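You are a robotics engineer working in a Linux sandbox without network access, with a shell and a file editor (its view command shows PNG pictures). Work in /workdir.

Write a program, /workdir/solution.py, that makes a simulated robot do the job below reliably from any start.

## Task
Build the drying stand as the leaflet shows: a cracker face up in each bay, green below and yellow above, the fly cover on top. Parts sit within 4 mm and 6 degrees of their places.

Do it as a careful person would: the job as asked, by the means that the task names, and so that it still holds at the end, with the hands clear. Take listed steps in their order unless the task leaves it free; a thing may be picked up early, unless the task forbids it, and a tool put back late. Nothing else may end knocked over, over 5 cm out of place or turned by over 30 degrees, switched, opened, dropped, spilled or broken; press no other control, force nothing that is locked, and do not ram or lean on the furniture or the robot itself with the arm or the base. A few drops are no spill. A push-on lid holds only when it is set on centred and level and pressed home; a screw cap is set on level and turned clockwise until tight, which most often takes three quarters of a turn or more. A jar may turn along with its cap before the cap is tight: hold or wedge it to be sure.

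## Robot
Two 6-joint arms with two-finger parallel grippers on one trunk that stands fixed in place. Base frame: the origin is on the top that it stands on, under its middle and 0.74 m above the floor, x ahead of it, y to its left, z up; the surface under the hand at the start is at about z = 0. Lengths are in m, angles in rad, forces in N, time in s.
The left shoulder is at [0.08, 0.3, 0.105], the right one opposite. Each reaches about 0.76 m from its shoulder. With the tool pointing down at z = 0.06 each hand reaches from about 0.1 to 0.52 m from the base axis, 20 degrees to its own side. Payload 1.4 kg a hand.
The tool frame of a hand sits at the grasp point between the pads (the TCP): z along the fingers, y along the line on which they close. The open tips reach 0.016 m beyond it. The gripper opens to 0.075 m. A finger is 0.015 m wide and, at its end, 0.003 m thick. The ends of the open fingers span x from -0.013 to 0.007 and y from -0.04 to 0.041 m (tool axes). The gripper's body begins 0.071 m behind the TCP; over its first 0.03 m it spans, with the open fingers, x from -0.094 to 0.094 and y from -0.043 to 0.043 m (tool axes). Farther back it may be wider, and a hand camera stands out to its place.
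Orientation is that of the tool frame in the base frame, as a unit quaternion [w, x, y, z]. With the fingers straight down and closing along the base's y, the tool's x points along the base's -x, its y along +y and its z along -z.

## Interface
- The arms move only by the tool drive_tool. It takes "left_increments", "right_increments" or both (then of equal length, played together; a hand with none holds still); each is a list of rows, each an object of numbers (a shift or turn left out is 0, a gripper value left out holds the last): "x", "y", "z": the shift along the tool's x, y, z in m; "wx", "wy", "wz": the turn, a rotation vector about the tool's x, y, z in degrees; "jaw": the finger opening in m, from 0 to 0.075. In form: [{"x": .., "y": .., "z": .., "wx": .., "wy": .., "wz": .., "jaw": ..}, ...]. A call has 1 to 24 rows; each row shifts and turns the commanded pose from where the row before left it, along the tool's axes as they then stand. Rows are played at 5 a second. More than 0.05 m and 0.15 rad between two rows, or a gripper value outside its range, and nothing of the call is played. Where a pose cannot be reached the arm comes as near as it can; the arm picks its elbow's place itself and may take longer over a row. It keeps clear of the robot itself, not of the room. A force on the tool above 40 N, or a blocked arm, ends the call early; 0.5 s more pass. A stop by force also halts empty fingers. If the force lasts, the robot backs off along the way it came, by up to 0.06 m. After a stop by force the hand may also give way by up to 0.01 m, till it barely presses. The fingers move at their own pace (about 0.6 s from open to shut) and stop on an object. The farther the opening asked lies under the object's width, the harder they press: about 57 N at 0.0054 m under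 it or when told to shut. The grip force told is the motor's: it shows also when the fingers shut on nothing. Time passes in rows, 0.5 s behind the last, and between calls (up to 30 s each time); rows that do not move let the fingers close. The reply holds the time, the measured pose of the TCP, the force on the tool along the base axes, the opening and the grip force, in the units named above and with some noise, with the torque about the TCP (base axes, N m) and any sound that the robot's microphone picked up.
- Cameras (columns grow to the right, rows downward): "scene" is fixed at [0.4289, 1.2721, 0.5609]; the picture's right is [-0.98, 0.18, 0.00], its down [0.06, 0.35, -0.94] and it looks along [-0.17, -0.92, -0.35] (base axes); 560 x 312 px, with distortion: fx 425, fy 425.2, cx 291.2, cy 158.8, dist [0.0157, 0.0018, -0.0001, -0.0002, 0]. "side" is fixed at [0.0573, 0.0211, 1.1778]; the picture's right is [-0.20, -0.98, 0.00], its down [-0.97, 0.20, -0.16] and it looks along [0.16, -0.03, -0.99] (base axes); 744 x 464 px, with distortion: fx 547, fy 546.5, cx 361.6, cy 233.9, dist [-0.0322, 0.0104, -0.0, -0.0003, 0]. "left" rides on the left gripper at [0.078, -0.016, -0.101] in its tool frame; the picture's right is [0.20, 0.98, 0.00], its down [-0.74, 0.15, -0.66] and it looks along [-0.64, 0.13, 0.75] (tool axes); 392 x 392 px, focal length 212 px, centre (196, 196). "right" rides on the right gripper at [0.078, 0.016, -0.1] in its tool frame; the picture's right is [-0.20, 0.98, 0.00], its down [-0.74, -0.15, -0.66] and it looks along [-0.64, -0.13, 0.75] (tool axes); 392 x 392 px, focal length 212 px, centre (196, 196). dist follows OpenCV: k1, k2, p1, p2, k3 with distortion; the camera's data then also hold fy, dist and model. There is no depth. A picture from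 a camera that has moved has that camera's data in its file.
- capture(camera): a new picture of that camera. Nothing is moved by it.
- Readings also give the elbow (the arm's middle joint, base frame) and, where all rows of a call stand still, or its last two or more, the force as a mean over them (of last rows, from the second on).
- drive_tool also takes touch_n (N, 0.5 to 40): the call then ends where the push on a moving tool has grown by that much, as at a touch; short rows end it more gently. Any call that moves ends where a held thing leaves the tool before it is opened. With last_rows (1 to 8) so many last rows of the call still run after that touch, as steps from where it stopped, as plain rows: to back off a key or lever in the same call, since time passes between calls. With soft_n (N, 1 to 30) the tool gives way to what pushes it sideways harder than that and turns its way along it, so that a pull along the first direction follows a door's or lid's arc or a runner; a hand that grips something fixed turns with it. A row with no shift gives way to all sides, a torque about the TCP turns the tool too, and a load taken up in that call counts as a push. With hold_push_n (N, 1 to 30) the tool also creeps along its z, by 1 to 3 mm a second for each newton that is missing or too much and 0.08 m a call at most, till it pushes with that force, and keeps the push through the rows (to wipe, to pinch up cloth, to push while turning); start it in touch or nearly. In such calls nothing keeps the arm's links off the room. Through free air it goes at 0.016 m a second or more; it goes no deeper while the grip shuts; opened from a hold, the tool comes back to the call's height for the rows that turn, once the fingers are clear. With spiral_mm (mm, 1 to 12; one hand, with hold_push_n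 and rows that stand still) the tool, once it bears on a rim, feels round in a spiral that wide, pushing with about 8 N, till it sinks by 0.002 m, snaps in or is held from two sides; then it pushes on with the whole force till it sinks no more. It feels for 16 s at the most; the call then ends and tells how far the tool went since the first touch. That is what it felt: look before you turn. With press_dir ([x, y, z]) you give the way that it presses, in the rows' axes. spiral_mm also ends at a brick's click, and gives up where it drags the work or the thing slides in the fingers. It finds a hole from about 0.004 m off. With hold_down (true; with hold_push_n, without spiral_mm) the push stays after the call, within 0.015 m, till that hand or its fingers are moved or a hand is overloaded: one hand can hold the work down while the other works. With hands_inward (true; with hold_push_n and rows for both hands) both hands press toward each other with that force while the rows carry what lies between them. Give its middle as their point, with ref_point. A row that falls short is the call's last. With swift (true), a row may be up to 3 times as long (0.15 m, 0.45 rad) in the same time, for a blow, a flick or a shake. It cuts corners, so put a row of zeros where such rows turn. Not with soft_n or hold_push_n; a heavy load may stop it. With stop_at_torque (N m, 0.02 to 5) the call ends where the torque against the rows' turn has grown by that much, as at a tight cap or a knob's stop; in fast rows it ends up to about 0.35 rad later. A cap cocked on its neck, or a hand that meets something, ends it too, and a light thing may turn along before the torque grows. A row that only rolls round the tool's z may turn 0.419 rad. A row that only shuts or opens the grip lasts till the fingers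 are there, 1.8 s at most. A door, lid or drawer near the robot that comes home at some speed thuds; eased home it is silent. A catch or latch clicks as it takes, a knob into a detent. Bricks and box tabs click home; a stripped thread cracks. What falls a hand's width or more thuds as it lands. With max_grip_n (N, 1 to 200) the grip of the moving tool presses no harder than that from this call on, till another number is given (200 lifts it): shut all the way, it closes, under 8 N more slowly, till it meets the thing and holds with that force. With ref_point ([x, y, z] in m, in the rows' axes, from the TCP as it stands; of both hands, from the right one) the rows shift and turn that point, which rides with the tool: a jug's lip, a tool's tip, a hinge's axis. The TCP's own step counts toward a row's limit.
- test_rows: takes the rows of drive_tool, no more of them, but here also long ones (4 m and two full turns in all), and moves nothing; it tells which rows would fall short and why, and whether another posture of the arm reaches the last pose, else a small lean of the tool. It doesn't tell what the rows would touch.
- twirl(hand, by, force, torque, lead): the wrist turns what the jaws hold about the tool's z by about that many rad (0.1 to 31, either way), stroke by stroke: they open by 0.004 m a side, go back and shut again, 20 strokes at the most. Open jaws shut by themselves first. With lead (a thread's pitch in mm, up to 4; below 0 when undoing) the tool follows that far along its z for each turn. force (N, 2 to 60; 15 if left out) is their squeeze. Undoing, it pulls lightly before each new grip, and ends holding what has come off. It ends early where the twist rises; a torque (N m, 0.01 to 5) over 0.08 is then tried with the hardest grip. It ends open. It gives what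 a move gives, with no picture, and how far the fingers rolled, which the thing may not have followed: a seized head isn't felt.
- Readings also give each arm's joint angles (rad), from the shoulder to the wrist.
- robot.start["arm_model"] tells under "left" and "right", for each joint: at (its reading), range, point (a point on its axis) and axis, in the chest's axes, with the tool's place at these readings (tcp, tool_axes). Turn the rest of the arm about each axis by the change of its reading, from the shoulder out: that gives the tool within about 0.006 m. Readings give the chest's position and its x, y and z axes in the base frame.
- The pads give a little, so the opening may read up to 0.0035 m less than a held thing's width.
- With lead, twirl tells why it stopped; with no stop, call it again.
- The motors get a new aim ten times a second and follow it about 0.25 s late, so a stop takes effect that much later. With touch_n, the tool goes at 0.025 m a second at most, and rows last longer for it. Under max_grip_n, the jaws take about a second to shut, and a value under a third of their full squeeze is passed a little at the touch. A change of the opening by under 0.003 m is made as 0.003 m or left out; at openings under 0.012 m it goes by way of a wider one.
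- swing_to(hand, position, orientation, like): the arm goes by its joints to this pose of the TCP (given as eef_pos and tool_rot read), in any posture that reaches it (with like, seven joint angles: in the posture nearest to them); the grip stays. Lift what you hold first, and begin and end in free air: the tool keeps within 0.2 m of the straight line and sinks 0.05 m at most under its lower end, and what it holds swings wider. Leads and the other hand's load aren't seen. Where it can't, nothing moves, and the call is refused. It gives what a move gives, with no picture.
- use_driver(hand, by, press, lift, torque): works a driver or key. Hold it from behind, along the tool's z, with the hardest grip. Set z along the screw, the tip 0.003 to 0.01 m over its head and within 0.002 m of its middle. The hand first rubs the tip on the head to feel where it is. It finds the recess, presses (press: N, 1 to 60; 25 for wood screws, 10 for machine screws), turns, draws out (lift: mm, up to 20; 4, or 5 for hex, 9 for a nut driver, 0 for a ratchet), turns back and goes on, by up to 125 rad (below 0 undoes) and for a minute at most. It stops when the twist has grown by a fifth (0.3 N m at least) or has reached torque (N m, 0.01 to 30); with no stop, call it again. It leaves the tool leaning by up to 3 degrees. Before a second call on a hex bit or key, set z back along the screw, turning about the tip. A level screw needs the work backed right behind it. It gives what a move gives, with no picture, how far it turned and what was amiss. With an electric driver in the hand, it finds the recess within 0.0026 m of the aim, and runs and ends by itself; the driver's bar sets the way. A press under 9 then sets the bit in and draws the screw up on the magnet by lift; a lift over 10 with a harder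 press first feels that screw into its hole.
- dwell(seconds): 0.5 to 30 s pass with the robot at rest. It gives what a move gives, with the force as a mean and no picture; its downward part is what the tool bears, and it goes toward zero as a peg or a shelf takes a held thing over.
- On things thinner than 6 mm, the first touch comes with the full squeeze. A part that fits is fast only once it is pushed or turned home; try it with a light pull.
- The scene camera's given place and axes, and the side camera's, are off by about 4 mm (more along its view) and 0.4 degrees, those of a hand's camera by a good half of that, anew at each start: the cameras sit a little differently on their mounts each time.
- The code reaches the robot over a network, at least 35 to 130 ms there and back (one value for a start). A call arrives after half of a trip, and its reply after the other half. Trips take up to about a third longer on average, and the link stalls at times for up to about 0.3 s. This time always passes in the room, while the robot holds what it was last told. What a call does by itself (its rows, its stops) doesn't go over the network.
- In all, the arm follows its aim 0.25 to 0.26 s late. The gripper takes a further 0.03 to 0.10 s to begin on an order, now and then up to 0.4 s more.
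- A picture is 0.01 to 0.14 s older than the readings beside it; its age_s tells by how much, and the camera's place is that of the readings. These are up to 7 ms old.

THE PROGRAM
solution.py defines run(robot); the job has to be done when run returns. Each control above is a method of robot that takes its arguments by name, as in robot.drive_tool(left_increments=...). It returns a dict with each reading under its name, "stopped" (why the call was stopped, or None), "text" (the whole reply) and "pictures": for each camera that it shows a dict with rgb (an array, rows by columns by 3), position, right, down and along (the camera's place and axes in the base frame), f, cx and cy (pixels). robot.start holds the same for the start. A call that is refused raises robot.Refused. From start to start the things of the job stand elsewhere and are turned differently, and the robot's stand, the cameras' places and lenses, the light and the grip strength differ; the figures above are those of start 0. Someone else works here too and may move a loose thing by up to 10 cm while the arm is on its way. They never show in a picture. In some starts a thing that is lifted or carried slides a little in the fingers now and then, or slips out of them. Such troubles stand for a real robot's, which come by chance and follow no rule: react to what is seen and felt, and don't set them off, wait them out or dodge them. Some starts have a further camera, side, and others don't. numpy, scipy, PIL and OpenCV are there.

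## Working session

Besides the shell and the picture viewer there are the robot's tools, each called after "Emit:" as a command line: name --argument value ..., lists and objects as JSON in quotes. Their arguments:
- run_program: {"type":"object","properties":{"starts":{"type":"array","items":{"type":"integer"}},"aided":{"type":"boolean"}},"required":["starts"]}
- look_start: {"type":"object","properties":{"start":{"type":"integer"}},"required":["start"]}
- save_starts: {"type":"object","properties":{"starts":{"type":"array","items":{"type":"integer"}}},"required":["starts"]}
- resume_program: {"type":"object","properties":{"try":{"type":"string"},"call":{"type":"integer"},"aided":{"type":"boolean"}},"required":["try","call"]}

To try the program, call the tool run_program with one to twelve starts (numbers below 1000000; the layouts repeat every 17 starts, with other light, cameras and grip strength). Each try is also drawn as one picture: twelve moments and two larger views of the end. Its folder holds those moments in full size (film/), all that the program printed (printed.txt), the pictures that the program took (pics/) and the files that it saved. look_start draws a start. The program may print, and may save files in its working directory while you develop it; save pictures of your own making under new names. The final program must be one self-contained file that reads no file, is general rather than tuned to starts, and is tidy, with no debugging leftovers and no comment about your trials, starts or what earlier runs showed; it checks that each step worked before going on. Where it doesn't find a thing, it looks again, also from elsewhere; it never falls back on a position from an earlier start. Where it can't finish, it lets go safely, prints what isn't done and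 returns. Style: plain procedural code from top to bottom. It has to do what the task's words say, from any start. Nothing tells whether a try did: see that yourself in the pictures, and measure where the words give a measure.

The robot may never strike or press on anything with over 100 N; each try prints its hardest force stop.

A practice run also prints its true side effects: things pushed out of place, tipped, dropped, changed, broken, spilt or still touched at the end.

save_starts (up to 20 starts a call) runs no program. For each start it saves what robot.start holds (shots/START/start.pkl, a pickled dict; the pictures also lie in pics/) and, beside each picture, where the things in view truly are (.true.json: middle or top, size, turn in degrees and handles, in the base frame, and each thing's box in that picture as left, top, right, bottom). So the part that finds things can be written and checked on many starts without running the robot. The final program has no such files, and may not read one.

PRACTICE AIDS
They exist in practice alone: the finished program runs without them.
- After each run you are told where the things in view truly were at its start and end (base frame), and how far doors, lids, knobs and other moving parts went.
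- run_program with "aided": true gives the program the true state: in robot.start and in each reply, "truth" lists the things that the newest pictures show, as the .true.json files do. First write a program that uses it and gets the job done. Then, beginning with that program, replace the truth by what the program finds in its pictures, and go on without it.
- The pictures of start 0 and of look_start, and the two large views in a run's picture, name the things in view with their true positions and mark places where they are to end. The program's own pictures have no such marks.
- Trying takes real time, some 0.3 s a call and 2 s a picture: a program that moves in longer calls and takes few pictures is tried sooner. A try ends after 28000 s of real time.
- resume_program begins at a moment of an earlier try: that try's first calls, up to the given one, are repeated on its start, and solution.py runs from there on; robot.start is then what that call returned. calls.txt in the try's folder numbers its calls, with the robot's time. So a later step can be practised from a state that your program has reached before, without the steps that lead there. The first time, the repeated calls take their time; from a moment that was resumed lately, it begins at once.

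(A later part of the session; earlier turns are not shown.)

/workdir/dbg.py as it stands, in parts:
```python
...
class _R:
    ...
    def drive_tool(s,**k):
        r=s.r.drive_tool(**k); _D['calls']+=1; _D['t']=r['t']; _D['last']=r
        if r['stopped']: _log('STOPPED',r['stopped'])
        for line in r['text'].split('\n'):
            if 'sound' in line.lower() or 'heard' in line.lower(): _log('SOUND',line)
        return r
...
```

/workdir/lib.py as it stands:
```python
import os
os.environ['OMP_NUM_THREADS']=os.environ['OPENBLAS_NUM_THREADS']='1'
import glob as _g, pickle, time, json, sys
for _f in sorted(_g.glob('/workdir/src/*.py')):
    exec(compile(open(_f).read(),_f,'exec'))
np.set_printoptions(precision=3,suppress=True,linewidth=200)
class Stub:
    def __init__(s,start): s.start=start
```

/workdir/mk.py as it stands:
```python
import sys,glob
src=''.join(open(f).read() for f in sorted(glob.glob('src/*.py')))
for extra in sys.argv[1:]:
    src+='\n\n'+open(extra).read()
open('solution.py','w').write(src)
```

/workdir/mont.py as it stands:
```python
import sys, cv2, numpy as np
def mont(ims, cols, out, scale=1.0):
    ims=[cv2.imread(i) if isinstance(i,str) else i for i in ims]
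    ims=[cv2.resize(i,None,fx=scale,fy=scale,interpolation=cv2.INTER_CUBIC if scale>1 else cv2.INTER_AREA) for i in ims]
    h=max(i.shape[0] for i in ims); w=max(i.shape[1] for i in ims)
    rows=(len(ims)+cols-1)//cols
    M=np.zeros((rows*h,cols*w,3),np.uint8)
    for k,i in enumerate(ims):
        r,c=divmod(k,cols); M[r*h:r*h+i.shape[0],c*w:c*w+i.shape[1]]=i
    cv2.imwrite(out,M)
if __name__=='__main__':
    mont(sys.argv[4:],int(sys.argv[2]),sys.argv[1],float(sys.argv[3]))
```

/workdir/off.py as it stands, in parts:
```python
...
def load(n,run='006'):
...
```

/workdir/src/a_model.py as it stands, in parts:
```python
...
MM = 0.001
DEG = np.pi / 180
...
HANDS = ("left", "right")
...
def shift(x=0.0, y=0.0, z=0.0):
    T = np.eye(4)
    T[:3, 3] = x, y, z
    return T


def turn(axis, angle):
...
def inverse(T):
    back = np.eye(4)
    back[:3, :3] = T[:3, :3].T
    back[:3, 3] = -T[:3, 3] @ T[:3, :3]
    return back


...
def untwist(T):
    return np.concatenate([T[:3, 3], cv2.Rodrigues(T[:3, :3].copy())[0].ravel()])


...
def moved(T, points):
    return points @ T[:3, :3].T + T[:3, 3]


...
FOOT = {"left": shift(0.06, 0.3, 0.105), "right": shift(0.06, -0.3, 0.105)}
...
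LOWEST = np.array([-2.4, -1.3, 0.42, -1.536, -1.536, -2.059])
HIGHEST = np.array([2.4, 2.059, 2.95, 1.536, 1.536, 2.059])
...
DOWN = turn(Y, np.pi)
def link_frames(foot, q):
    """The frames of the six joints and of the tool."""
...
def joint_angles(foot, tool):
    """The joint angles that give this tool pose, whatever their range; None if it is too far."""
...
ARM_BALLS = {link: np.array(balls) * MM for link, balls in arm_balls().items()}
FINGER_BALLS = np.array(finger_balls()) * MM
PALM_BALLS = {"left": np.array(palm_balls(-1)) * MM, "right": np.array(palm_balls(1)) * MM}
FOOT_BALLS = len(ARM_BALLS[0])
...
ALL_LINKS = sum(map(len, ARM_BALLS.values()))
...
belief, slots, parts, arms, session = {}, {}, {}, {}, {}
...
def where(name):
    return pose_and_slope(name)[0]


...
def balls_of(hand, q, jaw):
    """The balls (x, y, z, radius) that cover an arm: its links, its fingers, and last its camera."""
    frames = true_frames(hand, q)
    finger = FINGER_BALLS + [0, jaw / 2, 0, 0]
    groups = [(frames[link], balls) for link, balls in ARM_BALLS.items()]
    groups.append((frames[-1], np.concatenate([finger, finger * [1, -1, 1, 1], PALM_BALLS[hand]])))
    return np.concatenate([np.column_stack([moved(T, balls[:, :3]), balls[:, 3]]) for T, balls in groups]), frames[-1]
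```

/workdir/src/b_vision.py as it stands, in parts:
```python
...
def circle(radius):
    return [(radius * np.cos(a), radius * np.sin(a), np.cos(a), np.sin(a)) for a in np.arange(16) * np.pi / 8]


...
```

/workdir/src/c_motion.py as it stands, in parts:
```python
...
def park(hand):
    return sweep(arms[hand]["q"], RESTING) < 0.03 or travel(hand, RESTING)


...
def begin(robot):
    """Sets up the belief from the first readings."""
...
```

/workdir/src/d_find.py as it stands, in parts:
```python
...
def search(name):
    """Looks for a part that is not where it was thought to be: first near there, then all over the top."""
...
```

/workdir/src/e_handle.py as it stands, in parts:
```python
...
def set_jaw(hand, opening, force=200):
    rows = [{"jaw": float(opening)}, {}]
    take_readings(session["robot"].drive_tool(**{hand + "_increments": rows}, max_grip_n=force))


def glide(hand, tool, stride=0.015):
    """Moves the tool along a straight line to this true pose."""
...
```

```bash
cd /workdir && sed -n 300,332p runs/009_start32/log.txt | cut -c1-220; sed -n 308,316p runs/009_start32/calls.txt | cut -c1-400; cat off.py fake.py
```

```text
304 t404 << install ['purple'] -> purple cpu10.8
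304 t404 >> install ['green 0', 'green 1', 'green 2']
304 t404 << plan_move  -> True cpu1.6
304 t404 >> take green 0 right lean-7 spin1 jaw75 room45 q(1.5,0.6,1.3,1.1,0.1,1.3)
305 t412 << travel l(0.0,-0.6,1.5,1.2,0.0,0.0) -> True cpu0.0
308 t418 << travel r(1.5,0.6,1.2,1.2,0.1,1.3) -> True cpu0.2
309 t420 << set_jaw r 75 -> 3.8/0N 74.9/0N cpu0.0
310 t420 exam 123r green 0 71/0.97 d(-0.8,1.5,0.0) r(0.0,-0.1,-0.0) truth[0.064, 0.127, 0.006] err(-0.8,0.1,-0.3) tilt 0.3/0
311 t421   glide r by (-2.4,2.0,-22.1) err (1.6,-0.2,11.4) (0.31,0.49,0.09) F (0,0,1) jaw 74.9 
312 t422   glide r by (-1.6,0.2,-11.4) err (1.6,-0.2,11.4) (0.31,0.49,0.09) F (0,0,1) jaw 74.9 
313 t422   glide r by (-1.6,0.2,-11.4) err (1.2,-0.5,10.0) (0.20,0.47,0.08) F (-0,0,0) jaw 74.9 
314 t423   glide r by (-1.2,0.5,-10.0) err (1.2,-0.5,9.9) (0.20,0.47,0.08) F (1,1,0) jaw 74.9 
315 t424   glide r by (-1.2,0.5,-9.9) err (1.2,-0.5,9.9) (0.20,0.47,0.08) F (-1,-1,1) jaw 74.9 
316 t424 exam 124r green 0 72/0.94 d(-0.1,0.1,0.1) r(-0.0,-0.1,-0.0) truth[0.064, 0.127, 0.006] err(-1.0,0.1,-0.1) tilt 0.3/0
317 t425   glide r by (-1.1,0.3,-19.8) err (1.1,-0.6,19.6) (0.18,0.56,0.11) F (0,0,0) jaw 74.9 
318 t426   glide r by (-1.1,0.6,-19.6) err (1.1,-0.6,19.6) (0.18,0.56,0.11) F (0,-1,1) jaw 74.9 
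319 t427   glide r by (-1.1,0.6,-19.6) err (1.1,-0.7,19.6) (0.18,0.56,0.11) F (-0,1,1) jaw 74.9 
320 t428   glide r by (-1.1,0.7,-19.6) err (1.1,-0.7,19.6) (0.18,0.56,0.11) F (0,-0,1) jaw 74.9 
321 t429   glide r by (-1.1,0.7,-19.6) err (1.1,-0.7,19.5) (0.18,0.56,0.11) F (-0,-0,0) jaw 74.9 
322 t429 exam 125r green 0 73/0.92 d(-0.1,0.1,0.1) r(0.0,-0.1,-0.0) truth[0.064, 0.127, 0.006] err(-1.1,0.1,-0.0) tilt 0.3/0
323 t430   glide r by (-1.1,0.4,-33.6) err (1.0,-0.7,33.3) (0.19,0.63,0.09) F (0,0,-0) jaw 74.9 
324 t430   glide r by (-1.0,0.7,-33.3) err (1.0,-0.7,33.3) (0.18,0.64,0.21) F (1,0,0) jaw 74.9 
325 t431   glide r by (-1.0,0.7,-33.3) err (1.0,-0.7,33.2) (0.18,0.64,0.21) F (0,-0,-0) jaw 74.9 
326 t432   glide r by (-1.0,0.7,-33.2) err (1.0,-0.7,33.2) (0.18,0.64,0.21) F (1,-0,0) jaw 74.9 
327 t433   glide r by (-1.0,0.7,-33.2) err (1.0,-0.8,33.2) (0.18,0.64,0.21) F (1,1,1) jaw 74.9 
328 t433 exam 126r green 0 72/0.96 d(-0.1,0.1,0.1) r(0.0,-0.1,-0.0) truth[0.064, 0.127, 0.006] err(-1.2,0.2,0.1) tilt 0.4/0
329 t439 << set_jaw r 0 -> 3.8/0N 0.0/16N cpu0.0
330 t440 << set_jaw r 75 -> 3.8/0N 75.0/0N cpu0.0
331 t441   glide r by (-0.2,-0.8,15.4) err (-0.3,-0.8,-4.9) (-0.49,-0.22,0.15) F (-1,0,-1) jaw 75.0 
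331 t441 << take green 0 right lean-7 spin1 jaw75 room45 q(1.5,0.6,1.3,1.1,0.1,1.3) -> False cpu0.8
331 t441 >> search green 0
332 t447 << travel r(0.0,-0.6,1.5,1.2,0.0,0.0) -> True cpu0.0
333 t451 << travel l(-0.7,-0.4,2.2,1.4,0.4,-1.7) -> True cpu0.0
308 418.1 s drive_tool
309 419.6 s drive_tool
310 419.7 s capture
311 420.9 s drive_tool
312 421.7 s drive_tool
313 422.5 s drive_tool
314 423.4 s drive_tool
315 424.2 s drive_tool
316 424.3 s capture
exec(open('/workdir/lib.py').read())
from mont import mont
KIND={'drying stand base':'base','bamboo post':'post','purple net frame':'purple','red net frame':'red','small green cracker':'green','small yellow cracker':'yellow','white fly cover':'cover','post holder':'holder','stand leaflet':'leaflet','cracker board':'board'}
def load(n,run='006'):
    d=pickle.load(open(f'/workdir/runs/{run}_start{n}/survey.pkl','rb'))
    begin(Stub(d['start']))
    views=[dict(develop(v['pic']),camera='camera '+v['camera'].replace('camera','').strip(),arms=v['arms'],rgb=v['pic']['rgb']) for v in d['views']]
    for h in HANDS: arms[h]=dict(arms[h],q=RESTING.copy(),jaw=0.004)
    tr={}
    for t in d['truth']:
        if t['name'] in KIND: tr[KIND[t['name']],tuple(t['centre'])]=t
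    return views,tr
MID={'base':14,'post':63.5,'purple':8,'red':8,'green':6,'yellow':6,'cover':26,'holder':10,'board':4}
def errors(tr):
    out=[]; off=0
    for n in parts:
        k=kind_of(n)
        if k not in MID: continue
        T=where(n); c=moved(T,np.array([0,0,MID[k]*MM]))
        opts=[t for (kk,_),t in tr.items() if kk==k]
        if not opts: continue
        t=min(opts,key=lambda t:norm(c-t['centre']))
        e=(c-t['centre'])*1000-off*(k!='base'); off=e*[1,1,0] if k=='base' else off; dy=(np.arctan2(T[1,0],T[0,0])/DEG-t['yaw']+90*(k!='board'))%180-90
        out.append('%s(%.0f,%.0f,%.0f'%(n,*e)+(' y%.1f)'%dy if k not in('post','green','yellow') else ' t%.0f/%d)'%(np.arccos(min(1,T[2,2]))/DEG,t['tilt'])))
    return ' '.join(out)
def overlay(view,names=None,scale=2):
    now=dict(arms); arms.update(view['arms'])
    names=names or [n for n in in_sight() if kind_of(n) in MID]
    e=outlines(view,names); arms.update(now)
    im=cv2.resize(np.ascontiguousarray(view['rgb'][...,::-1]),None,fx=scale,fy=scale,interpolation=cv2.INTER_CUBIC)
    if len(e['px']):
        off,sure=match(view,e,np.full(len(e['px']),2.5))
        for p,o,s in zip(e['px'],off,sure):
            x,y=((p+0.5)*scale-0.5).round().astype(int); im[y,x]=(0,255,0) if s>0.3 and abs(o)<1.3 else (255,255,0)
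            if scale>2: im[y:y+2,x:x+2]=im[y,x]
    return im
class Fake:
    """kinematic stand-in: moves exactly, no pictures"""
    def __init__(s,start):
        s.start=start; s.calls=0; s.rows=0
        s.T={}; s.jaw={}
        for h in HANDS:
            w,*a=start[h+'_tool_rot']; s.T[h]=twist([*start[h+'_eef_pos'],*(2*np.arctan2(norm(a),w)*np.array(a)/norm(a))]); s.jaw[h]=0.075
    def reply(s):
        from scipy.spatial.transform import Rotation as R
        r=dict(stopped=None,text='')
        for h in HANDS:
            x,y,z,w=R.from_matrix(s.T[h][:3,:3]).as_quat()
            r.update({h+'_eef_pos':s.T[h][:3,3],h+'_tool_rot':[w,x,y,z],h+'_gripper_width':s.jaw[h],h+'_ft_force':[0,0,0]})
        return r
    def drive_tool(s,**k):
        s.calls+=1
        for h in HANDS:
            for r in k.get(h+'_increments',[]):
                s.rows+=1
                s.T[h]=s.T[h]@twist([r.get(a,0) for a in 'xyz']+[r.get('w'+a,0)*DEG for a in 'xyz']); s.jaw[h]=r.get('jaw',s.jaw[h])
        return s.reply()
```

```bash
cd /workdir && cp solution.py keep_solution.py && cat > solution.py <<'E'
import numpy as np
def run(robot):
    s=robot.start
    print(s.get('text','')[:1500])
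    for rows in ([{'z':0.01}]*4,[{'z':0.034}],[{'z':-0.05}]):
        r=robot.test_rows(right_increments=rows)
        print({k:v for k,v in r.items() if k!='pictures'})
    r=robot.drive_tool(right_increments=[{'z':0.01},{}])
    print(r['text'])
E
```

```text
(no output)
```

Emit:
resume_program --try "009_start32" --call 315 --aided true

```text
start 32: the program ran to its end; ended at 425 s after 4 calls; force stops 0; side effects: none; picture: runs/010_start32/film.png
truly, at the start (base frame, m): drying stand base middle [0.332, -0.152, 0.014], turned -90.0 degrees; bamboo post middle [0.229, -0.111, 0.069], turned -113.0 degrees; bamboo post middle [0.208, -0.161, 0.069], turned -113.0 degrees; bamboo post middle [0.187, -0.212, 0.069], turned -113.0 degrees; bamboo post middle [0.165, -0.263, 0.069], turned -112.0 degrees; purple net frame middle [0.322, -0.368, 0.008], turned -179.0 degrees; small green cracker middle [0.351, 0.159, 0.014], turned -96.0 degrees; small green cracker middle [0.064, 0.127, 0.006], turned -118.0 degrees; small green cracker middle [0.451, 0.216, 0.012], turned -93.0 degrees; red net frame middle [0.439, -0.588, 0.008], turned 45.0 degrees; small yellow cracker middle [0.271, 0.079, 0.014], turned -60.0 degrees; small yellow cracker middle [0.538, 0.125, 0.006], turned 62.0 degrees; small yellow cracker middle [0.082, -0.096, 0.006], turned 104.0 degrees; white fly cover middle [0.465, -0.134, 0.026], turned -94.0 degrees; pink cracker sleeve middle [0.411, 0.293, 0.063], turned -90.0 degrees; green cracker sleeve middle [0.411, 0.375, 0.063], turned -90.0 degrees
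truly, at the end (base frame, m): drying stand base middle [0.332, -0.152, 0.014], turned -90.0 degrees; bamboo post middle [0.36, -0.021, 0.072], turned -90.0 degrees; bamboo post middle [0.361, -0.283, 0.072], turned -60.0 degrees; bamboo post middle [0.302, -0.021, 0.072], turned -60.0 degrees; bamboo post middle [0.303, -0.283, 0.072], turned -105.0 degrees; purple net frame middle [0.332, -0.151, 0.064], turned -90.0 degrees; small green cracker middle [0.351, 0.159, 0.014], turned -96.0 degrees; small green cracker middle [0.064, 0.127, 0.006], turned -118.0 degrees; small green cracker middle [0.451, 0.216, 0.012], turned -93.0 degrees; red net frame middle [0.439, -0.588, 0.008], turned 45.0 degrees; small yellow cracker middle [0.271, 0.079, 0.014], turned -60.0 degrees; small yellow cracker middle [0.538, 0.125, 0.006], turned 62.0 degrees; small yellow cracker middle [0.082, -0.096, 0.006], turned 104.0 degrees; white fly cover middle [0.465, -0.134, 0.026], turned -94.0 degrees; cracker board middle [0.356, 0.122, 0.004], turned -90.0 degrees; blue tin top middle [0.283, 0.334, 0.026], turned -90.0 degrees
ze': [0.292, 0.092, 0.016], 'yaw': -90.0, 'tilt': 0, 'foot_top_z': [0.056, 0.072]}, {'name': 'small green cracker', 'centre': [0.351, 0.159, 0.014], 'size': [0.055, 0.055, 0.012], 'yaw': -96.0, 'tilt': 0, 'foot_top_z': [0.008, 0.02]}, {'name': 'small green cracker', 'centre': [0.064, 0.127, 0.006], 'size': [0.055, 0.055, 0.012], 'yaw': -118.0, 'tilt': 0, 'foot_top_z': [0.0, 0.012]}, {'name': 'small green cracker', 'centre': [0.451, 0.216, 0.012], 'size': [0.055, 0.055, 0.012], 'yaw': -93.0, 'tilt': 12, 'foot_top_z': [0.0, 0.024]}, {'name': 'red net frame', 'centre': [0.439, -0.588, 0.008], 'size': [0.292, 0.092, 0.016], 'yaw': 45.0, 'tilt': 0, 'foot_top_z':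 [0.0, 0.016]}, {'name': 'small yellow cracker', 'centre': [0.271, 0.079, 0.014], 'size': [0.055, 0.055, 0.012], 'yaw': -60.0, 'tilt': 0, 'foot_top_z': [0.008, 0.02]}, {'name': 'small yellow cracker', 'centre': [0.538, 0.125, 0.006], 'size': [0.055, 0.055, 0.012], 'yaw': 62.0, 'tilt': 0, 'foot_top_z': [0.0, 0.012]}, {'name': 'small yellow cracker', 'centre': [0.082, -0.096, 0.006], 'size': [0.055, 0.055, 0.012], 'yaw': 104.0, 'tilt': 0, 'foot_top_z': [0.0, 0.012]}, {'name': 'white fly cover', 'centre': [0.465, -0.134, 0.026], 'size': [0.224, 0.092, 0.052], 'yaw': -94.0, 'tilt': 0, 'foot_top_z': [0.0, 0.052]}, {'name': 'cracker board', 'centre': [0.356, 0.122, 0.004], 'size': [0.165, 0.245, 0.008], 'yaw': -90.0, 'tilt': 0, 'foot_top_z': [0.0, 0.008]}, {'name': 'blue tin top', 'centre': [0.283, 0.334, 0.026], 'size': [0.144, 0.144, 0.051], 'yaw': -90.0, 'tilt': 0, 'foot_top_z': [0.0, 0.051]}]}
t: 425.4
left_eef_pos: [0.2725, 0.3008, 0.3592]
left_tool_rot: [0.496, -0.005, 0.868, 0.002]
left_ft_force: [0.2, -1.6, -1.1]
left_ft_torque: [-0.03, -0.02, 0.01]
left_gripper_width: 0.0038
left_finger_force: 0.1
left_joint angles: [0.005, -0.604, 0.0, 1.52, 1.187, 1.583, 0.009]
left_elbow: [-0.0698, 0.3009, 0.322]
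right_eef_pos: [0.0512, 0.143, 0.0651]
right_tool_rot: [0.057, -0.118, 0.99, 0.05]
right_ft_force: [-0.3, 0.1, -0.4]
right_ft_torque: [0.0, 0.04, 0.05]
right_gripper_width: 0.0749
right_finger_force: 0.1
right_joint angles: [1.532, 0.623, 0.0, 1.232, 1.169, 1.669, 1.288]
right_elbow: [0.0671, -0.1261, 0.32]
right hand out of reach, approached as far as the arm can: row 1 (row 1: the arm would meet the robot's body; short by 0.01 m and 0.0 rad)
right joints allow a turn about the tool's z of: [0.0, -2.443]
chest position: [0.0001, 0.0, 0.1051]
chest axes: [[1.0, 0.0, 0.0], [0.0, 1.0, 0.0], [0.0, 0.0, 1.0]]
```

```bash
cd /workdir && head -c 2500 runs/010_start32/printed.txt | cut -c1-500 | grep -v truth | head -30; grep -o "{'[a-z_]*': [^[]*'truth'" runs/010_start32/printed.txt | cut -c1-600; grep -o "'text': '[^']*'" runs/010_start32/printed.txt | cut -c1-500;  grep -o "'text': \"[^\"]*\"" runs/010_start32/printed.txt | cut -c1-500
```

```text
t: 424.2
left_eef_pos: [0.2725, 0.3008, 0.3592]
left_tool_rot: [0.496, -0.005, 0.868, 0.002]
left_ft_force: [-0.2, -0.6, -0.5]
left_ft_torque: [0.03, 0.01, 0.01]
left_gripper_width: 0.0038
left_finger_force: 0.0
left_joint angles: [0.005, -0.604, 0.0, 1.52, 1.187, 1.583, 0.009]
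left_elbow: [-0.0698, 0.3009, 0.322]
right_eef_pos: [0.0513, 0.143, 0.0652]
right_tool_rot: [0.057, -0.118, 0.99, 0.05]
right_ft_force: [0.2, 1.0, 0.1]
right_ft_torque: [0.0, -0.01, 0.01]
right_gripper_width: 0.0749
right_finger_force: 0.0
right_joint angles: [1.532, 0.623, 0.0, 1.232, 1.169, 1.669, 1.288]
right_elbow: [0.0671, -0.1261, 0.32]
right hand out of reach, approached as far as the arm can: row 1 (row 1: the arm would meet the robot's body; short by 0.01 m and 0.0 rad)
right joints allow a turn about the tool's z of: [0.0, -2.443]
chest position: [0.0001, 0.0, 0.1051]
chest axes: [[1.0, 0.0, 0.0], [0.0, 1.0, 0.0], [0.0, 0.0, 1.0]]
{'stopped': None, 'text': "right hand would fall short: row 1, 2, 3, 4 (row 1: the arm would meet the robot's body; short by 0.01 m and 0.0 rad; no clear posture reaches the last pose from here)", 'right hand would fall short': "row 1, 2, 3, 4 (row 1: the arm would meet the robot's body; short by 0.01 m and 0.0 rad; no clear posture reaches the last pose from here)", 'truth'
{'stopped': None, 'text': "right hand would fall short: row 1 (row 1: the arm would meet the robot's body; short by 0.033 m and 0.0 rad; no clear posture reaches the last pose from here)", 'right hand would fall short': "row 1 (row 1: the arm would meet the robot's body; short by 0.033 m and 0.0 rad; no clear posture reaches the last pose from here)", 'truth'
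{'stopped': None, 'text': 'every row is in reach', 'every row is in reach': '', 'truth'
'text': 'every row is in reach'
'text': "right hand would fall short: row 1, 2, 3, 4 (row 1: the arm would meet the robot's body; short by 0.01 m and 0.0 rad; no clear posture reaches the last pose from here)"
'text': "right hand would fall short: row 1 (row 1: the arm would meet the robot's body; short by 0.033 m and 0.0 rad; no clear posture reaches the last pose from here)"
```

```bash
cd /workdir && cat > probe_self.py <<'E'
import pickle,re
def run(robot):
    begin(robot)
    for hand in HANDS:
        tool = where(hand)
        for share in (0.5, 1):
            glide(hand, shift(z=share * (0.19 - tool[Z, 3])) @ tool @ turn(Y, -25 * DEG * share), 0.03)
        set_jaw(hand, 4 * MM)
        park(hand)
    rnd=np.random.default_rng(1); out=[]
    for hand in HANDS:
      for jaw in (0.075,):
        set_jaw(hand,jaw)
        n=0
        while n<350:
            p=rnd.uniform((-0.02,-0.22,0.0),(0.17,0.22,0.02))
            T=shift(*p)@turn(Z,rnd.uniform(-np.pi,np.pi))@DOWN@turn(Y,rnd.uniform(-60,45)*DEG)
            qs=[joint_angles(FOOT[hand],shift(z=h)@T) for h in np.linspace(0.17,0,18)]
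            if any(q is None or min((q-LOWEST).min(),(HIGHEST-q).min())<0.05 for q in qs): continue
            q0=arms[hand]['q']; qs=[q0+(qs[0]-q0)*s for s in np.arange(1,7)/7]+qs
            tools=[arms[hand]['tool']]+[link_frames(FOOT[hand],q)[-1] for q in qs]
            rows=[dict(zip(("x","y","z","wx","wy","wz"),map(float,untwist(inverse(a)@b)/[1,1,1,DEG,DEG,DEG]))) for a,b in zip(tools,tools[1:])]
            try: r=robot.test_rows(**{hand+'_increments':rows})['text']
            except robot.Refused as e: r='REFUSED '+str(e)
            out.append((hand,jaw,qs,r,{h:arms[h]['q'] for h in HANDS})); n+=1
        set_jaw(hand,0.004)
    pickle.dump(out,open('probe.pkl','wb'))
    print(len(out))
E
python3 mk.py probe_self.py
```

```text
(no output)
```

Emit:
run_program --starts '[0]'

```text
start 0: the program ran to its end; ended at 80 s after 712 calls; force stops 0; side effects: none; picture: runs/011_start0/film.png
truly, at the start (base frame, m): drying stand base middle [0.327, 0.075, 0.014], turned -88.0 degrees; bamboo post middle [0.229, 0.156, 0.069], turned -91.0 degrees; bamboo post middle [0.228, 0.101, 0.069], turned -91.0 degrees; bamboo post middle [0.227, 0.046, 0.069], turned -91.0 degrees; bamboo post middle [0.226, -0.009, 0.069], turned -91.0 degrees; purple net frame middle [0.363, -0.169, 0.008], turned -3.0 degrees; small green cracker middle [0.242, 0.401, 0.012], turned -59.0 degrees; small green cracker middle [0.148, 0.231, 0.006], turned 118.0 degrees; small green cracker middle [0.502, 0.386, 0.013], turned 159.0 degrees; red net frame middle [0.383, -0.375, 0.008], turned 146.0 degrees; small yellow cracker middle [0.27, 0.32, 0.014], turned 174.0 degrees; small yellow cracker middle [0.108, 0.08, 0.006], turned 12.0 degrees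; small yellow cracker middle [0.483, 0.237, 0.012], turned 117.0 degrees; white fly cover middle [0.465, 0.049, 0.026], turned 90.0 degrees; cracker board middle [0.37, 0.343, 0.004], turned -96.0 degrees; pink cracker sleeve middle [0.411, 0.493, 0.063], turned -90.0 degrees
truly, at the end (base frame, m): drying stand base middle [0.327, 0.075, 0.014], turned -88.0 degrees; bamboo post middle [0.229, 0.156, 0.069], turned -91.0 degrees; bamboo post middle [0.228, 0.101, 0.069], turned -91.0 degrees; bamboo post middle [0.227, 0.046, 0.069], turned -91.0 degrees; bamboo post middle [0.226, -0.009, 0.069], turned -91.0 degrees; purple net frame middle [0.363, -0.169, 0.008], turned -3.0 degrees; small green cracker middle [0.242, 0.401, 0.012], turned -59.0 degrees; small green cracker middle [0.148, 0.231, 0.006], turned 118.0 degrees; small green cracker middle [0.502, 0.386, 0.013], turned 159.0 degrees; red net frame middle [0.383, -0.375, 0.008], turned 146.0 degrees; small yellow cracker middle [0.27, 0.32, 0.014], turned 174.0 degrees; small yellow cracker middle [0.108, 0.08, 0.006], turned 12.0 degrees; small yellow cracker middle [0.483, 0.237, 0.012], turned 117.0 degrees; white fly cover middle [0.465, 0.049, 0.026], turned 90.0 degrees; cracker board middle [0.37, 0.343, 0.004], turned -96.0 degrees; pink cracker sleeve middle [0.411, 0.493, 0.063], turned -90.0 degrees
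700
```

```bash
cd /workdir && cat > t17.py <<'E'
exec(open('off.py').read())
import re,collections
out=pickle.load(open('runs/011_start0/probe.pkl','rb'))
st=pickle.load(open('shots/0/start.pkl','rb')); begin(Stub(st))
for h in HANDS:
    belief['x'][slots[h+' foot']]=0; belief['x'][slots[h+' joints']]=0
print(collections.Counter(re.sub(r'[\d.,]+ ?','',o[3])[:110] for o in out).most_common(12))
rows=[]
for hand,jaw,qs,r,aq in out:
    m=re.search(r'\(row (\d+): ([^;]*);',r)
    k=int(m.group(1))-1 if m else None
    rows.append((hand,qs,k,m.group(2) if m else None))
pickle.dump(rows,open('v/self.pkl','wb'))
n=0
for hand,qs,k,why in rows:
    if k is not None and 'body' in why and k>6:
        T=link_frames(FOOT[hand],(qs[k]+qs[k-1])/2)[-1]
        balls,_=balls_of(hand,(qs[k]+qs[k-1])/2,0.075)
        d=np.hypot(balls[:,0]+0.02,balls[:,1])-balls[:,3]-0.035; i=d.argmin()
        n+=1
        if n%4==0: print(hand[0],k,T[:3,3].round(3),'x',T[:3,0].round(2),'z',T[:3,2].round(2),'trunk %.0f'%(d[i]*1e3),i-ALL_LINKS,balls[i,:3].round(3),'minx',balls[(balls[:,0]-balls[:,3]+9*(abs(balls[:,1])>0.22)).argmin()].round(3))
print(n,ALL_LINKS,len(FINGER_BALLS))
E
python3 t17.py
```

```text
[('every row is in reach', 244), ("right hand would fall short: row (row : the arm would meet the robot's body; short by m and rad; no clear post", 222), ("left hand would fall short: row (row : the arm would meet the robot's body; short by m and rad; no clear postu", 214), ("right hand would fall short: row (row : the arm would meet the robot's body; short by m and rad; another postu", 7), ("left hand would fall short: row (row : the arm would meet the robot's body; short by m and rad; another postur", 5), ('left hand would fall short: row (row : the arm would meet the other arm; short by m and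 rad; no clear posture ', 5), ('right hand would fall short: row (row : the arm would meet the other arm; short by m and rad; no clear posture', 3)]
l 13 [0.053 0.027 0.117] x [-0.    0.95 -0.31] z [ 0.   -0.31 -0.95] trunk -24 93 [ 0.003 -0.004  0.192] minx [0.003 0.039 0.178 0.013]
l 15 [ 0.071 -0.05   0.097] x [-0.    0.65 -0.76] z [ 0.   -0.76 -0.65] trunk -7 90 [ 0.021 -0.008  0.141] minx [ 0.021 -0.008  0.141  0.013]
l 18 [0.044 0.083 0.059] x [-0.56  0.76 -0.34] z [ 0.2  -0.27 -0.94] trunk -13 -4 [0.028 0.032 0.247] minx [-0.041  0.157  0.131  0.017]
l 11 [ 0.034 -0.173  0.14 ] x [-0.3   0.47 -0.83] z [ 0.45 -0.7  -0.56] trunk -58 -8 [-0.007  0.008  0.335] minx [-0.057 -0.076  0.13   0.017]
l 7 [-0.008 -0.057  0.182] x [-0.29  0.85 -0.44] z [ 0.14 -0.42 -0.9 ] trunk -65 -7 [-0.012  0.001  0.418] minx [-0.069  0.046  0.24   0.017]
l 18 [ 0.069 -0.148  0.072] x [-0.47  0.24 -0.85] z [ 0.76 -0.38 -0.53] trunk -64 -9 [-0.014 -0.006  0.306] minx [-0.05  -0.156  0.217  0.036]
l 17 [ 0.12  -0.174  0.066] x [-0.25  0.58 -0.77] z [ 0.3  -0.71 -0.63] trunk 24 -8 [0.077 0.004 0.277] minx [0.066 0.193 0.369 0.055]
l 15 [0.068 0.019 0.09 ] x [-0.69  0.7  -0.21] z [ 0.14 -0.15 -0.98] trunk 1 90 [ 0.027 -0.012  0.151] minx [-0.019  0.073  0.175  0.017]
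l 21 [0.052 0.089 0.026] x [ 0.76 -0.42  0.5 ] z [ 0.43 -0.24 -0.87] trunk 15 42 [-0.004  0.061  0.076] minx [-0.093  0.094  0.143  0.036]
l 11 [0.009 0.032 0.143] x [-0.69 -0.2   0.7 ] z [-0.67 -0.19 -0.72] trunk -7 48 [ 0.008 -0.01   0.135] minx [-0.014  0.065  0.136  0.002]
l 20 [ 0.049 -0.093  0.052] x [-0.08  0.87 -0.48] z [ 0.04 -0.47 -0.88] trunk -11 117 [0.014 0.024 0.104] minx [-0.003 -0.074  0.108  0.013]
l 17 [0.067 0.032 0.073] x [-0.78  0.42 -0.46] z [ 0.41 -0.22 -0.89] trunk -21 -4 [ 0.028 -0.015  0.252] minx [-0.049  0.066  0.128  0.017]
l 18 [0.014 0.069 0.064] x [-0.29  0.58 -0.76] z [ 0.34 -0.68 -0.65] trunk -7 95 [-0.028  0.04   0.166] minx [-0.059  0.108  0.239  0.036]
l 14 [-0.02   0.147  0.112] x [ 0.59  0.62 -0.52] z [-0.35 -0.38 -0.86] trunk 37 47 [-0.009  0.084  0.207] minx [-0.083  0.153  0.207  0.013]
l 10 [0.119 0.04  0.14 ] x [-0.5   0.16 -0.85] z [ 0.81 -0.26 -0.52] trunk -54 -4 [-0.009  0.013  0.272] minx [-0.009  0.013  0.272  0.036]
l 17 [0.162 0.024 0.072] x [-0.8   0.07 -0.6 ] z [ 0.59 -0.05 -0.8 ] trunk 3 117 [0.034 0.01  0.107] minx [0.034 0.01  0.107 0.017]
l 15 [0.035 0.163 0.097] x [ 0.57  0.59 -0.57] z [-0.39 -0.41 -0.82] trunk 78 47 [0.05  0.105 0.195] minx [-0.023  0.174  0.195  0.013]
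l 17 [0.145 0.041 0.07 ] x [ 0.94 -0.12  0.31] z [ 0.31 -0.04 -0.95] trunk 1 -4 [ 0.051 -0.013  0.216] minx [0.053 0.054 0.288 0.038]
l 7 [-0.015  0.086  0.173] x [ 0.81  0.37 -0.46] z [-0.42 -0.19 -0.89] trunk -23 -4 [0.006 0.04  0.359] minx [-0.076  0.113  0.265  0.013]
l 12 [ 0.057 -0.009  0.118] x [-0.47  0.78 -0.42] z [ 0.22 -0.36 -0.91] trunk -22 108 [ 0.013 -0.006  0.196] minx [-0.023  0.078  0.179  0.017]
l 21 [ 0.082 -0.082  0.029] x [ 0.27  0.61 -0.75] z [-0.3  -0.68 -0.67] trunk 29 91 [ 0.05  -0.032  0.085] minx [ 0.033 -0.07   0.13   0.013]
l 15 [ 0.062 -0.036  0.097] x [ 0.13  0.89 -0.43] z [-0.06 -0.42 -0.9 ] trunk -11 90 [ 0.016 -0.008  0.155] minx [ 0.006 -0.076  0.187  0.013]
l 13 [0.05  0.136 0.117] x [ 0.41  0.55 -0.73] z [-0.43 -0.58 -0.69] trunk 95 47 [0.085 0.097 0.219] minx [0.003 0.157 0.219 0.013]
l 23 [ 0.109 -0.013  0.009] x [-0.51  0.68 -0.52] z [ 0.31 -0.42 -0.85] trunk 25 108 [ 0.059 -0.006  0.083] minx [0.017 0.071 0.055 0.017]
l 11 [ 0.05  -0.049  0.141] x [-0.28  0.46 -0.84] z [ 0.44 -0.72 -0.54] trunk -66 -4 [-0.022  0.005  0.314] minx [-0.022  0.005  0.314  0.036]
l 21 [0.152 0.053 0.041] x [ 0.86 -0.21  0.46] z [ 0.44 -0.11 -0.89] trunk -14 -4 [0.035 0.015 0.173] minx [0.035 0.015 0.173 0.036]
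l 15 [ 0.138 -0.034  0.085] x [ 0.86 -0.09  0.5 ] z [ 0.5  -0.05 -0.87] trunk -30 -8 [0.022 0.01  0.301] minx [ 0.009 -0.087  0.205  0.036]
l 23 [ 0.139 -0.085  0.013] x [-0.8   0.29 -0.52] z [ 0.49 -0.18 -0.85] trunk 14 118 [ 0.022 -0.051  0.059] minx [ 0.016 -0.066  0.059  0.017]
l 11 [0.096 0.126 0.141] x [-0.08  0.76 -0.65] z [ 0.07 -0.64 -0.76] trunk 72 95 [0.049 0.098 0.242] minx [0.042 0.156 0.193 0.013]
l 14 [ 0.043 -0.013  0.101] x [-0.78  0.57 -0.24] z [ 0.2  -0.14 -0.97] trunk -27 115 [-0.011  0.014  0.198] minx [-0.054  0.027  0.182  0.017]
l 10 [ 0.046 -0.018  0.137] x [ 0.16  0.64 -0.75] z [-0.19 -0.73 -0.66] trunk -30 94 [-0.002 -0.003  0.228] minx [-0.004 -0.013  0.239  0.013]
l 16 [ 0.081 -0.079  0.089] x [-0.2   0.59 -0.78] z [ 0.26 -0.74 -0.62] trunk -4 -5 [ 0.046 -0.009  0.256] minx [0.015 0.037 0.09  0.017]
l 11 [0.036 0.044 0.144] x [ 0.24  0.81 -0.54] z [-0.15 -0.51 -0.84] trunk -25 95 [-0.022  0.023  0.24 ] minx [-0.022  0.023  0.24   0.013]
l 16 [ 0.007 -0.118  0.077] x [ 0.28  0.69 -0.67] z [-0.25 -0.62 -0.74] trunk -13 -7 [0.04  0.    0.285] minx [-0.046 -0.119  0.175  0.013]
l 19 [0.051 0.    0.059] x [ 0.82  0.23 -0.53] z [-0.51 -0.14 -0.85] trunk -7 97 [0.027 0.005 0.169] minx [0.003 0.038 0.154 0.013]
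l 14 [0.116 0.127 0.103] x [-0.35 -0.86  0.37] z [-0.14 -0.35 -0.93] trunk 108 118 [0.111 0.092 0.229] minx [0.079 0.166 0.143 0.012]
l 19 [-0.011 -0.154  0.064] x [-0.57  0.56 -0.6 ] z [ 0.42 -0.42 -0.8 ] trunk -53 -9 [-0.03  -0.017  0.323] minx [-0.118 -0.084  0.098  0.017]
l 21 [-0.001  0.093  0.034] x [ 0.54  0.58 -0.61] z [-0.42 -0.45 -0.79] trunk 6 47 [0.018 0.038 0.133] minx [-0.056  0.107  0.133  0.013]
l 17 [ 0.13  -0.207  0.072] x [ 0.15  0.83 -0.54] z [-0.1  -0.53 -0.84] trunk 59 -11 [0.106 0.04  0.351] minx [0.075 0.214 0.198 0.042]
r 18 [0.065 0.146 0.065] x [ 0.46 -0.27 -0.85] z [-0.73  0.42 -0.53] trunk 73 47 [0.049 0.099 0.164] minx [0.034 0.12  0.059 0.002]
r 20 [0.043 0.109 0.035] x [ 0.25 -0.48 -0.84] z [-0.38  0.75 -0.54] trunk 11 42 [0.022 0.042 0.072] minx [0.003 0.079 0.136 0.013]
r 19 [0.132 0.19  0.058] x [-0.51 -0.2  -0.84] z [ 0.78  0.31 -0.55] trunk -16 -10 [0.036 0.009 0.312] minx [0.002 0.163 0.045 0.017]
r 18 [0.057 0.156 0.067] x [-0.57 -0.43 -0.7 ] z [ 0.56  0.42 -0.71] trunk -46 -9 [0.006 0.007 0.319] minx [-0.062  0.097  0.083  0.017]
r 11 [ 0.133 -0.195  0.135] x [-0.53 -0.65 -0.55] z [ 0.35  0.42 -0.84] trunk 145 47 [ 0.117 -0.136  0.233] minx [ 0.082 -0.201  0.21   0.02 ]
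r 18 [0.054 0.009 0.066] x [-0.9   0.39  0.19] z [-0.17  0.07 -0.98] trunk -5 117 [0.004 0.04  0.182] minx [0.004 0.04  0.182 0.017]
r 12 [ 0.13  -0.002  0.129] x [0.83 0.11 0.54] z [ 0.54  0.07 -0.84] trunk -46 -7 [ 0.004 -0.014  0.318] minx [-0.008  0.047  0.241  0.036]
r 7 [0.01  0.011 0.165] x [-0.87  0.44  0.22] z [-0.2   0.1  -0.97] trunk -16 48 [-0.014 -0.02   0.152] minx [-0.035  0.044  0.283  0.017]
r 19 [ 0.024 -0.119  0.064] x [ 0.55 -0.67 -0.49] z [-0.31  0.38 -0.87] trunk 32 95 [ 0.038 -0.055  0.158] minx [-0.04  -0.119  0.158  0.013]
r 18 [-0.009  0.198  0.073] x [ 0.19 -0.69 -0.69] z [-0.19  0.67 -0.72] trunk -25 -9 [ 0.028 -0.     0.315] minx [-0.06   0.201  0.171  0.013]
r 11 [ 0.132 -0.195  0.144] x [-0.16 -0.74 -0.65] z [ 0.14  0.64 -0.76] trunk 148 47 [ 0.088 -0.164  0.245] minx [ 0.078 -0.209  0.205  0.013]
r 12 [-0.018 -0.088  0.118] x [ 0.22 -0.92 -0.33] z [-0.08  0.32 -0.95] trunk -26 -4 [-0.036 -0.042  0.31 ] minx [-0.08  -0.043  0.203  0.013]
r 14 [ 0.063 -0.011  0.107] x [ 0.3  -0.92 -0.26] z [-0.08  0.25 -0.96] trunk -22 45 [0.006 0.006 0.18 ] minx [-0.003  0.034  0.187  0.013]
r 18 [0.026 0.151 0.062] x [ 0.69 -0.29 -0.66] z [-0.61  0.26 -0.75] trunk 34 -10 [ 0.086 -0.011  0.336] minx [-0.011  0.113  0.16   0.013]
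r 15 [ 0.048 -0.006  0.096] x [-0.78 -0.44 -0.44] z [ 0.39  0.22 -0.9 ] trunk -34 -5 [0.013 0.018 0.271] minx [-0.066 -0.042  0.154  0.017]
r 23 [ 0.098 -0.125  0.006] x [ 0.13 -0.98 -0.12] z [-0.02  0.12 -0.99] trunk 35 47 [ 0.04  -0.058  0.078] minx [ 0.04  -0.058  0.078  0.013]
r 9 [0.078 0.076 0.157] x [0.86 0.35 0.37] z [ 0.35  0.14 -0.93] trunk -60 -8 [-0.008 -0.004  0.375] minx [-0.032  0.102  0.297  0.036]
r 15 [ 0.156 -0.213  0.101] x [-0.77 -0.4  -0.49] z [ 0.44  0.23 -0.87] trunk 174 42 [ 0.11  -0.18   0.159] minx [ 0.11  -0.197  0.177  0.02 ]
r 15 [ 0.074 -0.068  0.093] x [ 0.19 -0.97 -0.11] z [-0.02  0.11 -0.99] trunk -18 47 [ 0.01  -0.004  0.163] minx [ 0.01  -0.004  0.163  0.013]
r 23 [ 0.06  -0.075  0.016] x [ 0.41 -0.75 -0.53] z [-0.25  0.46 -0.85] trunk 21 47 [-0.001 -0.066  0.112] minx [-0.001 -0.066  0.112  0.013]
r 16 [ 0.077 -0.051  0.095] x [0.7  0.41 0.58] z [ 0.5   0.29 -0.82] trunk -5 91 [ 0.005 -0.034  0.133] minx [-0.067 -0.06   0.207  0.036]
r 15 [ 0.023 -0.115  0.097] x [ 0.42 -0.75 -0.51] z [-0.25  0.44 -0.86] trunk 40 95 [ 0.048 -0.056  0.192] minx [-0.04  -0.105  0.192  0.013]
r 17 [-0.008  0.18   0.074] x [ 0.32 -0.63 -0.71] z [-0.32  0.63 -0.71] trunk -11 -9 [ 0.041 -0.013  0.317] minx [-0.058  0.171  0.173  0.013]
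r 23 [0.118 0.048 0.017] x [-0.12 -0.68 -0.72] z [ 0.12  0.71 -0.69] trunk 35 42 [0.062 0.017 0.064] minx [ 0.077 -0.196  0.348  0.038]
r 10 [0.035 0.106 0.147] x [-0.25 -0.93 -0.27] z [ 0.07  0.27 -0.96] trunk -39 118 [-0.015  0.012  0.223] minx [-0.015  0.012  0.223  0.017]
r 14 [ 0.079 -0.197  0.098] x [-0.35 -0.81 -0.47] z [ 0.19  0.43 -0.88] trunk 106 47 [ 0.05  -0.137  0.192] minx [ 0.023 -0.199  0.156  0.013]
r 21 [ 0.107 -0.166  0.031] x [-0.58 -0.41 -0.7 ] z [ 0.58  0.41 -0.71] trunk 90 -4 [ 0.022 -0.156  0.202] minx [ 0.022 -0.156  0.202  0.036]
r 21 [ 0.135 -0.095  0.031] x [0.91 0.09 0.4 ] z [ 0.39  0.04 -0.92] trunk -14 -4 [ 0.02  -0.041  0.165] minx [ 0.02  -0.041  0.165  0.036]
r 15 [-0.005  0.143  0.091] x [ 0.3  -0.61 -0.74] z [-0.32  0.66 -0.68] trunk -13 -7 [0.04  0.01  0.287] minx [-0.054  0.131  0.191  0.013]
r 11 [0.132 0.018 0.143] x [-0.79 -0.28 -0.54] z [ 0.51  0.18 -0.84] trunk -24 118 [0.008 0.    0.186] minx [0.008 0.    0.186 0.017]
r 17 [-0.015  0.16   0.071] x [ 0.36 -0.66 -0.66] z [-0.32  0.58 -0.75] trunk -21 -8 [0.03  0.014 0.302] minx [-0.069  0.155  0.169  0.013]
r 12 [ 0.003 -0.196  0.121] x [ 0.37 -0.83 -0.42] z [-0.17  0.38 -0.91] trunk 93 95 [ 0.03  -0.131  0.212] minx [-0.062 -0.173  0.212  0.013]
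r 17 [-0.015 -0.099  0.075] x [ 0.66 -0.56 -0.5 ] z [-0.38  0.32 -0.87] trunk -13 95 [-0.012 -0.034  0.169] minx [-0.078 -0.111  0.169  0.013]
r 18 [0.027 0.197 0.063] x [-0.43 -0.63 -0.65] z [ 0.36  0.54 -0.76] trunk -40 -10 [ 0.011 -0.012  0.333] minx [-0.065  0.104  0.088  0.017]
r 13 [0.048 0.004 0.114] x [-0.67  0.44  0.6 ] z [-0.5   0.33 -0.8 ] trunk 6 48 [ 0.017 -0.021  0.105] minx [ 0.017 -0.021  0.105  0.002]
r 12 [ 0.055 -0.03   0.119] x [-0.24 -0.86 -0.45] z [ 0.12  0.43 -0.9 ] trunk -18 44 [ 0.008 -0.012  0.191] minx [ 0.001 -0.137  0.177  0.017]
r 18 [ 0.024 -0.091  0.059] x [0.79 0.56 0.25] z [ 0.2   0.15 -0.97] trunk 12 85 [-0.018 -0.059  0.101] minx [-0.08  -0.084  0.21   0.036]
r 14 [0.014 0.066 0.114] x [-0.9   0.36  0.25] z [-0.24  0.09 -0.97] trunk -12 85 [0.012 0.015 0.155] minx [-0.03   0.093  0.233  0.017]
r 11 [ 0.012 -0.08   0.136] x [-0.77 -0.5  -0.39] z [ 0.32  0.21 -0.92] trunk -39 -4 [-0.028 -0.031  0.313] minx [-0.097 -0.122  0.201  0.017]
r 13 [ 0.02  -0.07   0.106] x [-0.06 -0.82 -0.57] z [ 0.04  0.57 -0.82] trunk -12 47 [-0.028 -0.035  0.204] minx [-0.032 -0.097  0.16   0.013]
r 9 [0.036 0.031 0.16 ] x [ 0.63 -0.75 -0.19] z [-0.12  0.15 -0.98] trunk -34 43 [-0.008  0.007  0.224] minx [-0.047  0.053  0.235  0.013]
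r 18 [0.076 0.201 0.071] x [ 0.45 -0.62 -0.64] z [-0.38  0.52 -0.77] trunk 47 -10 [ 0.099 -0.008  0.337] minx [0.023 0.191 0.168 0.013]
r 21 [ 0.01  -0.082  0.033] x [ 0.42 -0.7  -0.58] z [-0.3   0.5  -0.82] trunk 14 97 [ 0.013 -0.061  0.145] minx [-0.049 -0.08   0.131  0.013]
331 21 48
```

```bash
cd /workdir && cat > t18.py <<'E'
exec(open('off.py').read())
rows=pickle.load(open('v/self.pkl','rb'))
st=pickle.load(open('shots/0/start.pkl','rb')); begin(Stub(st))
def B(hand,q):
    frames=link_frames(FOOT[hand],q)
    finger = FINGER_BALLS + [0, 0.075 / 2, 0, 0]
    groups = [(frames[link], balls) for link, balls in ARM_BALLS.items()]
    groups.append((frames[-1], np.concatenate([finger, finger * [1, -1, 1, 1], PALM_BALLS[hand]])))
    return np.concatenate([np.column_stack([moved(T, balls[:, :3]), balls[:, 3]]) for T, balls in groups])
if __name__=='__main__':
  free=[]
  for hand,qs,k,why in rows:
    for q in qs[6:k]: free.append(B(hand,q)[FOOT_BALLS:])
  free=np.array(free); print(free.shape)
  n0=ALL_LINKS-FOOT_BALLS
  ims=[]
  for sel in (slice(0,n0),slice(n0,n0+96),slice(n0+96,None)):
    f=free[:,sel].reshape(-1,4)
    for lo,hi in ((0,0.04),(0.07,0.12),(0.12,0.2)):
        g=f[(abs(f[:,1])>lo)&(abs(f[:,1])<hi)]
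        im=np.full((400,400,3),255,np.uint8)
        for x,y,z,r in g: cv2.circle(im,(int(150+x*1000),int(380-z*1000)),max(1,int(r*1000)),(150,150,150),-1)
        for v in range(-100,251,50): cv2.line(im,(150+v,0),(150+v,400),(0,0,255) if v==0 else (255,200,200))
        for v in range(0,351,50): cv2.line(im,(0,380-v),(400,380-v),(0,0,255) if v==0 else (255,200,200))
        ims.append(im)
  cv2.imwrite('v/m.png',np.vstack([np.hstack(ims[i:i+3]) for i in (0,3,6)]))
E
python3 t18.py
```

```text
(7800, 137, 4)
```

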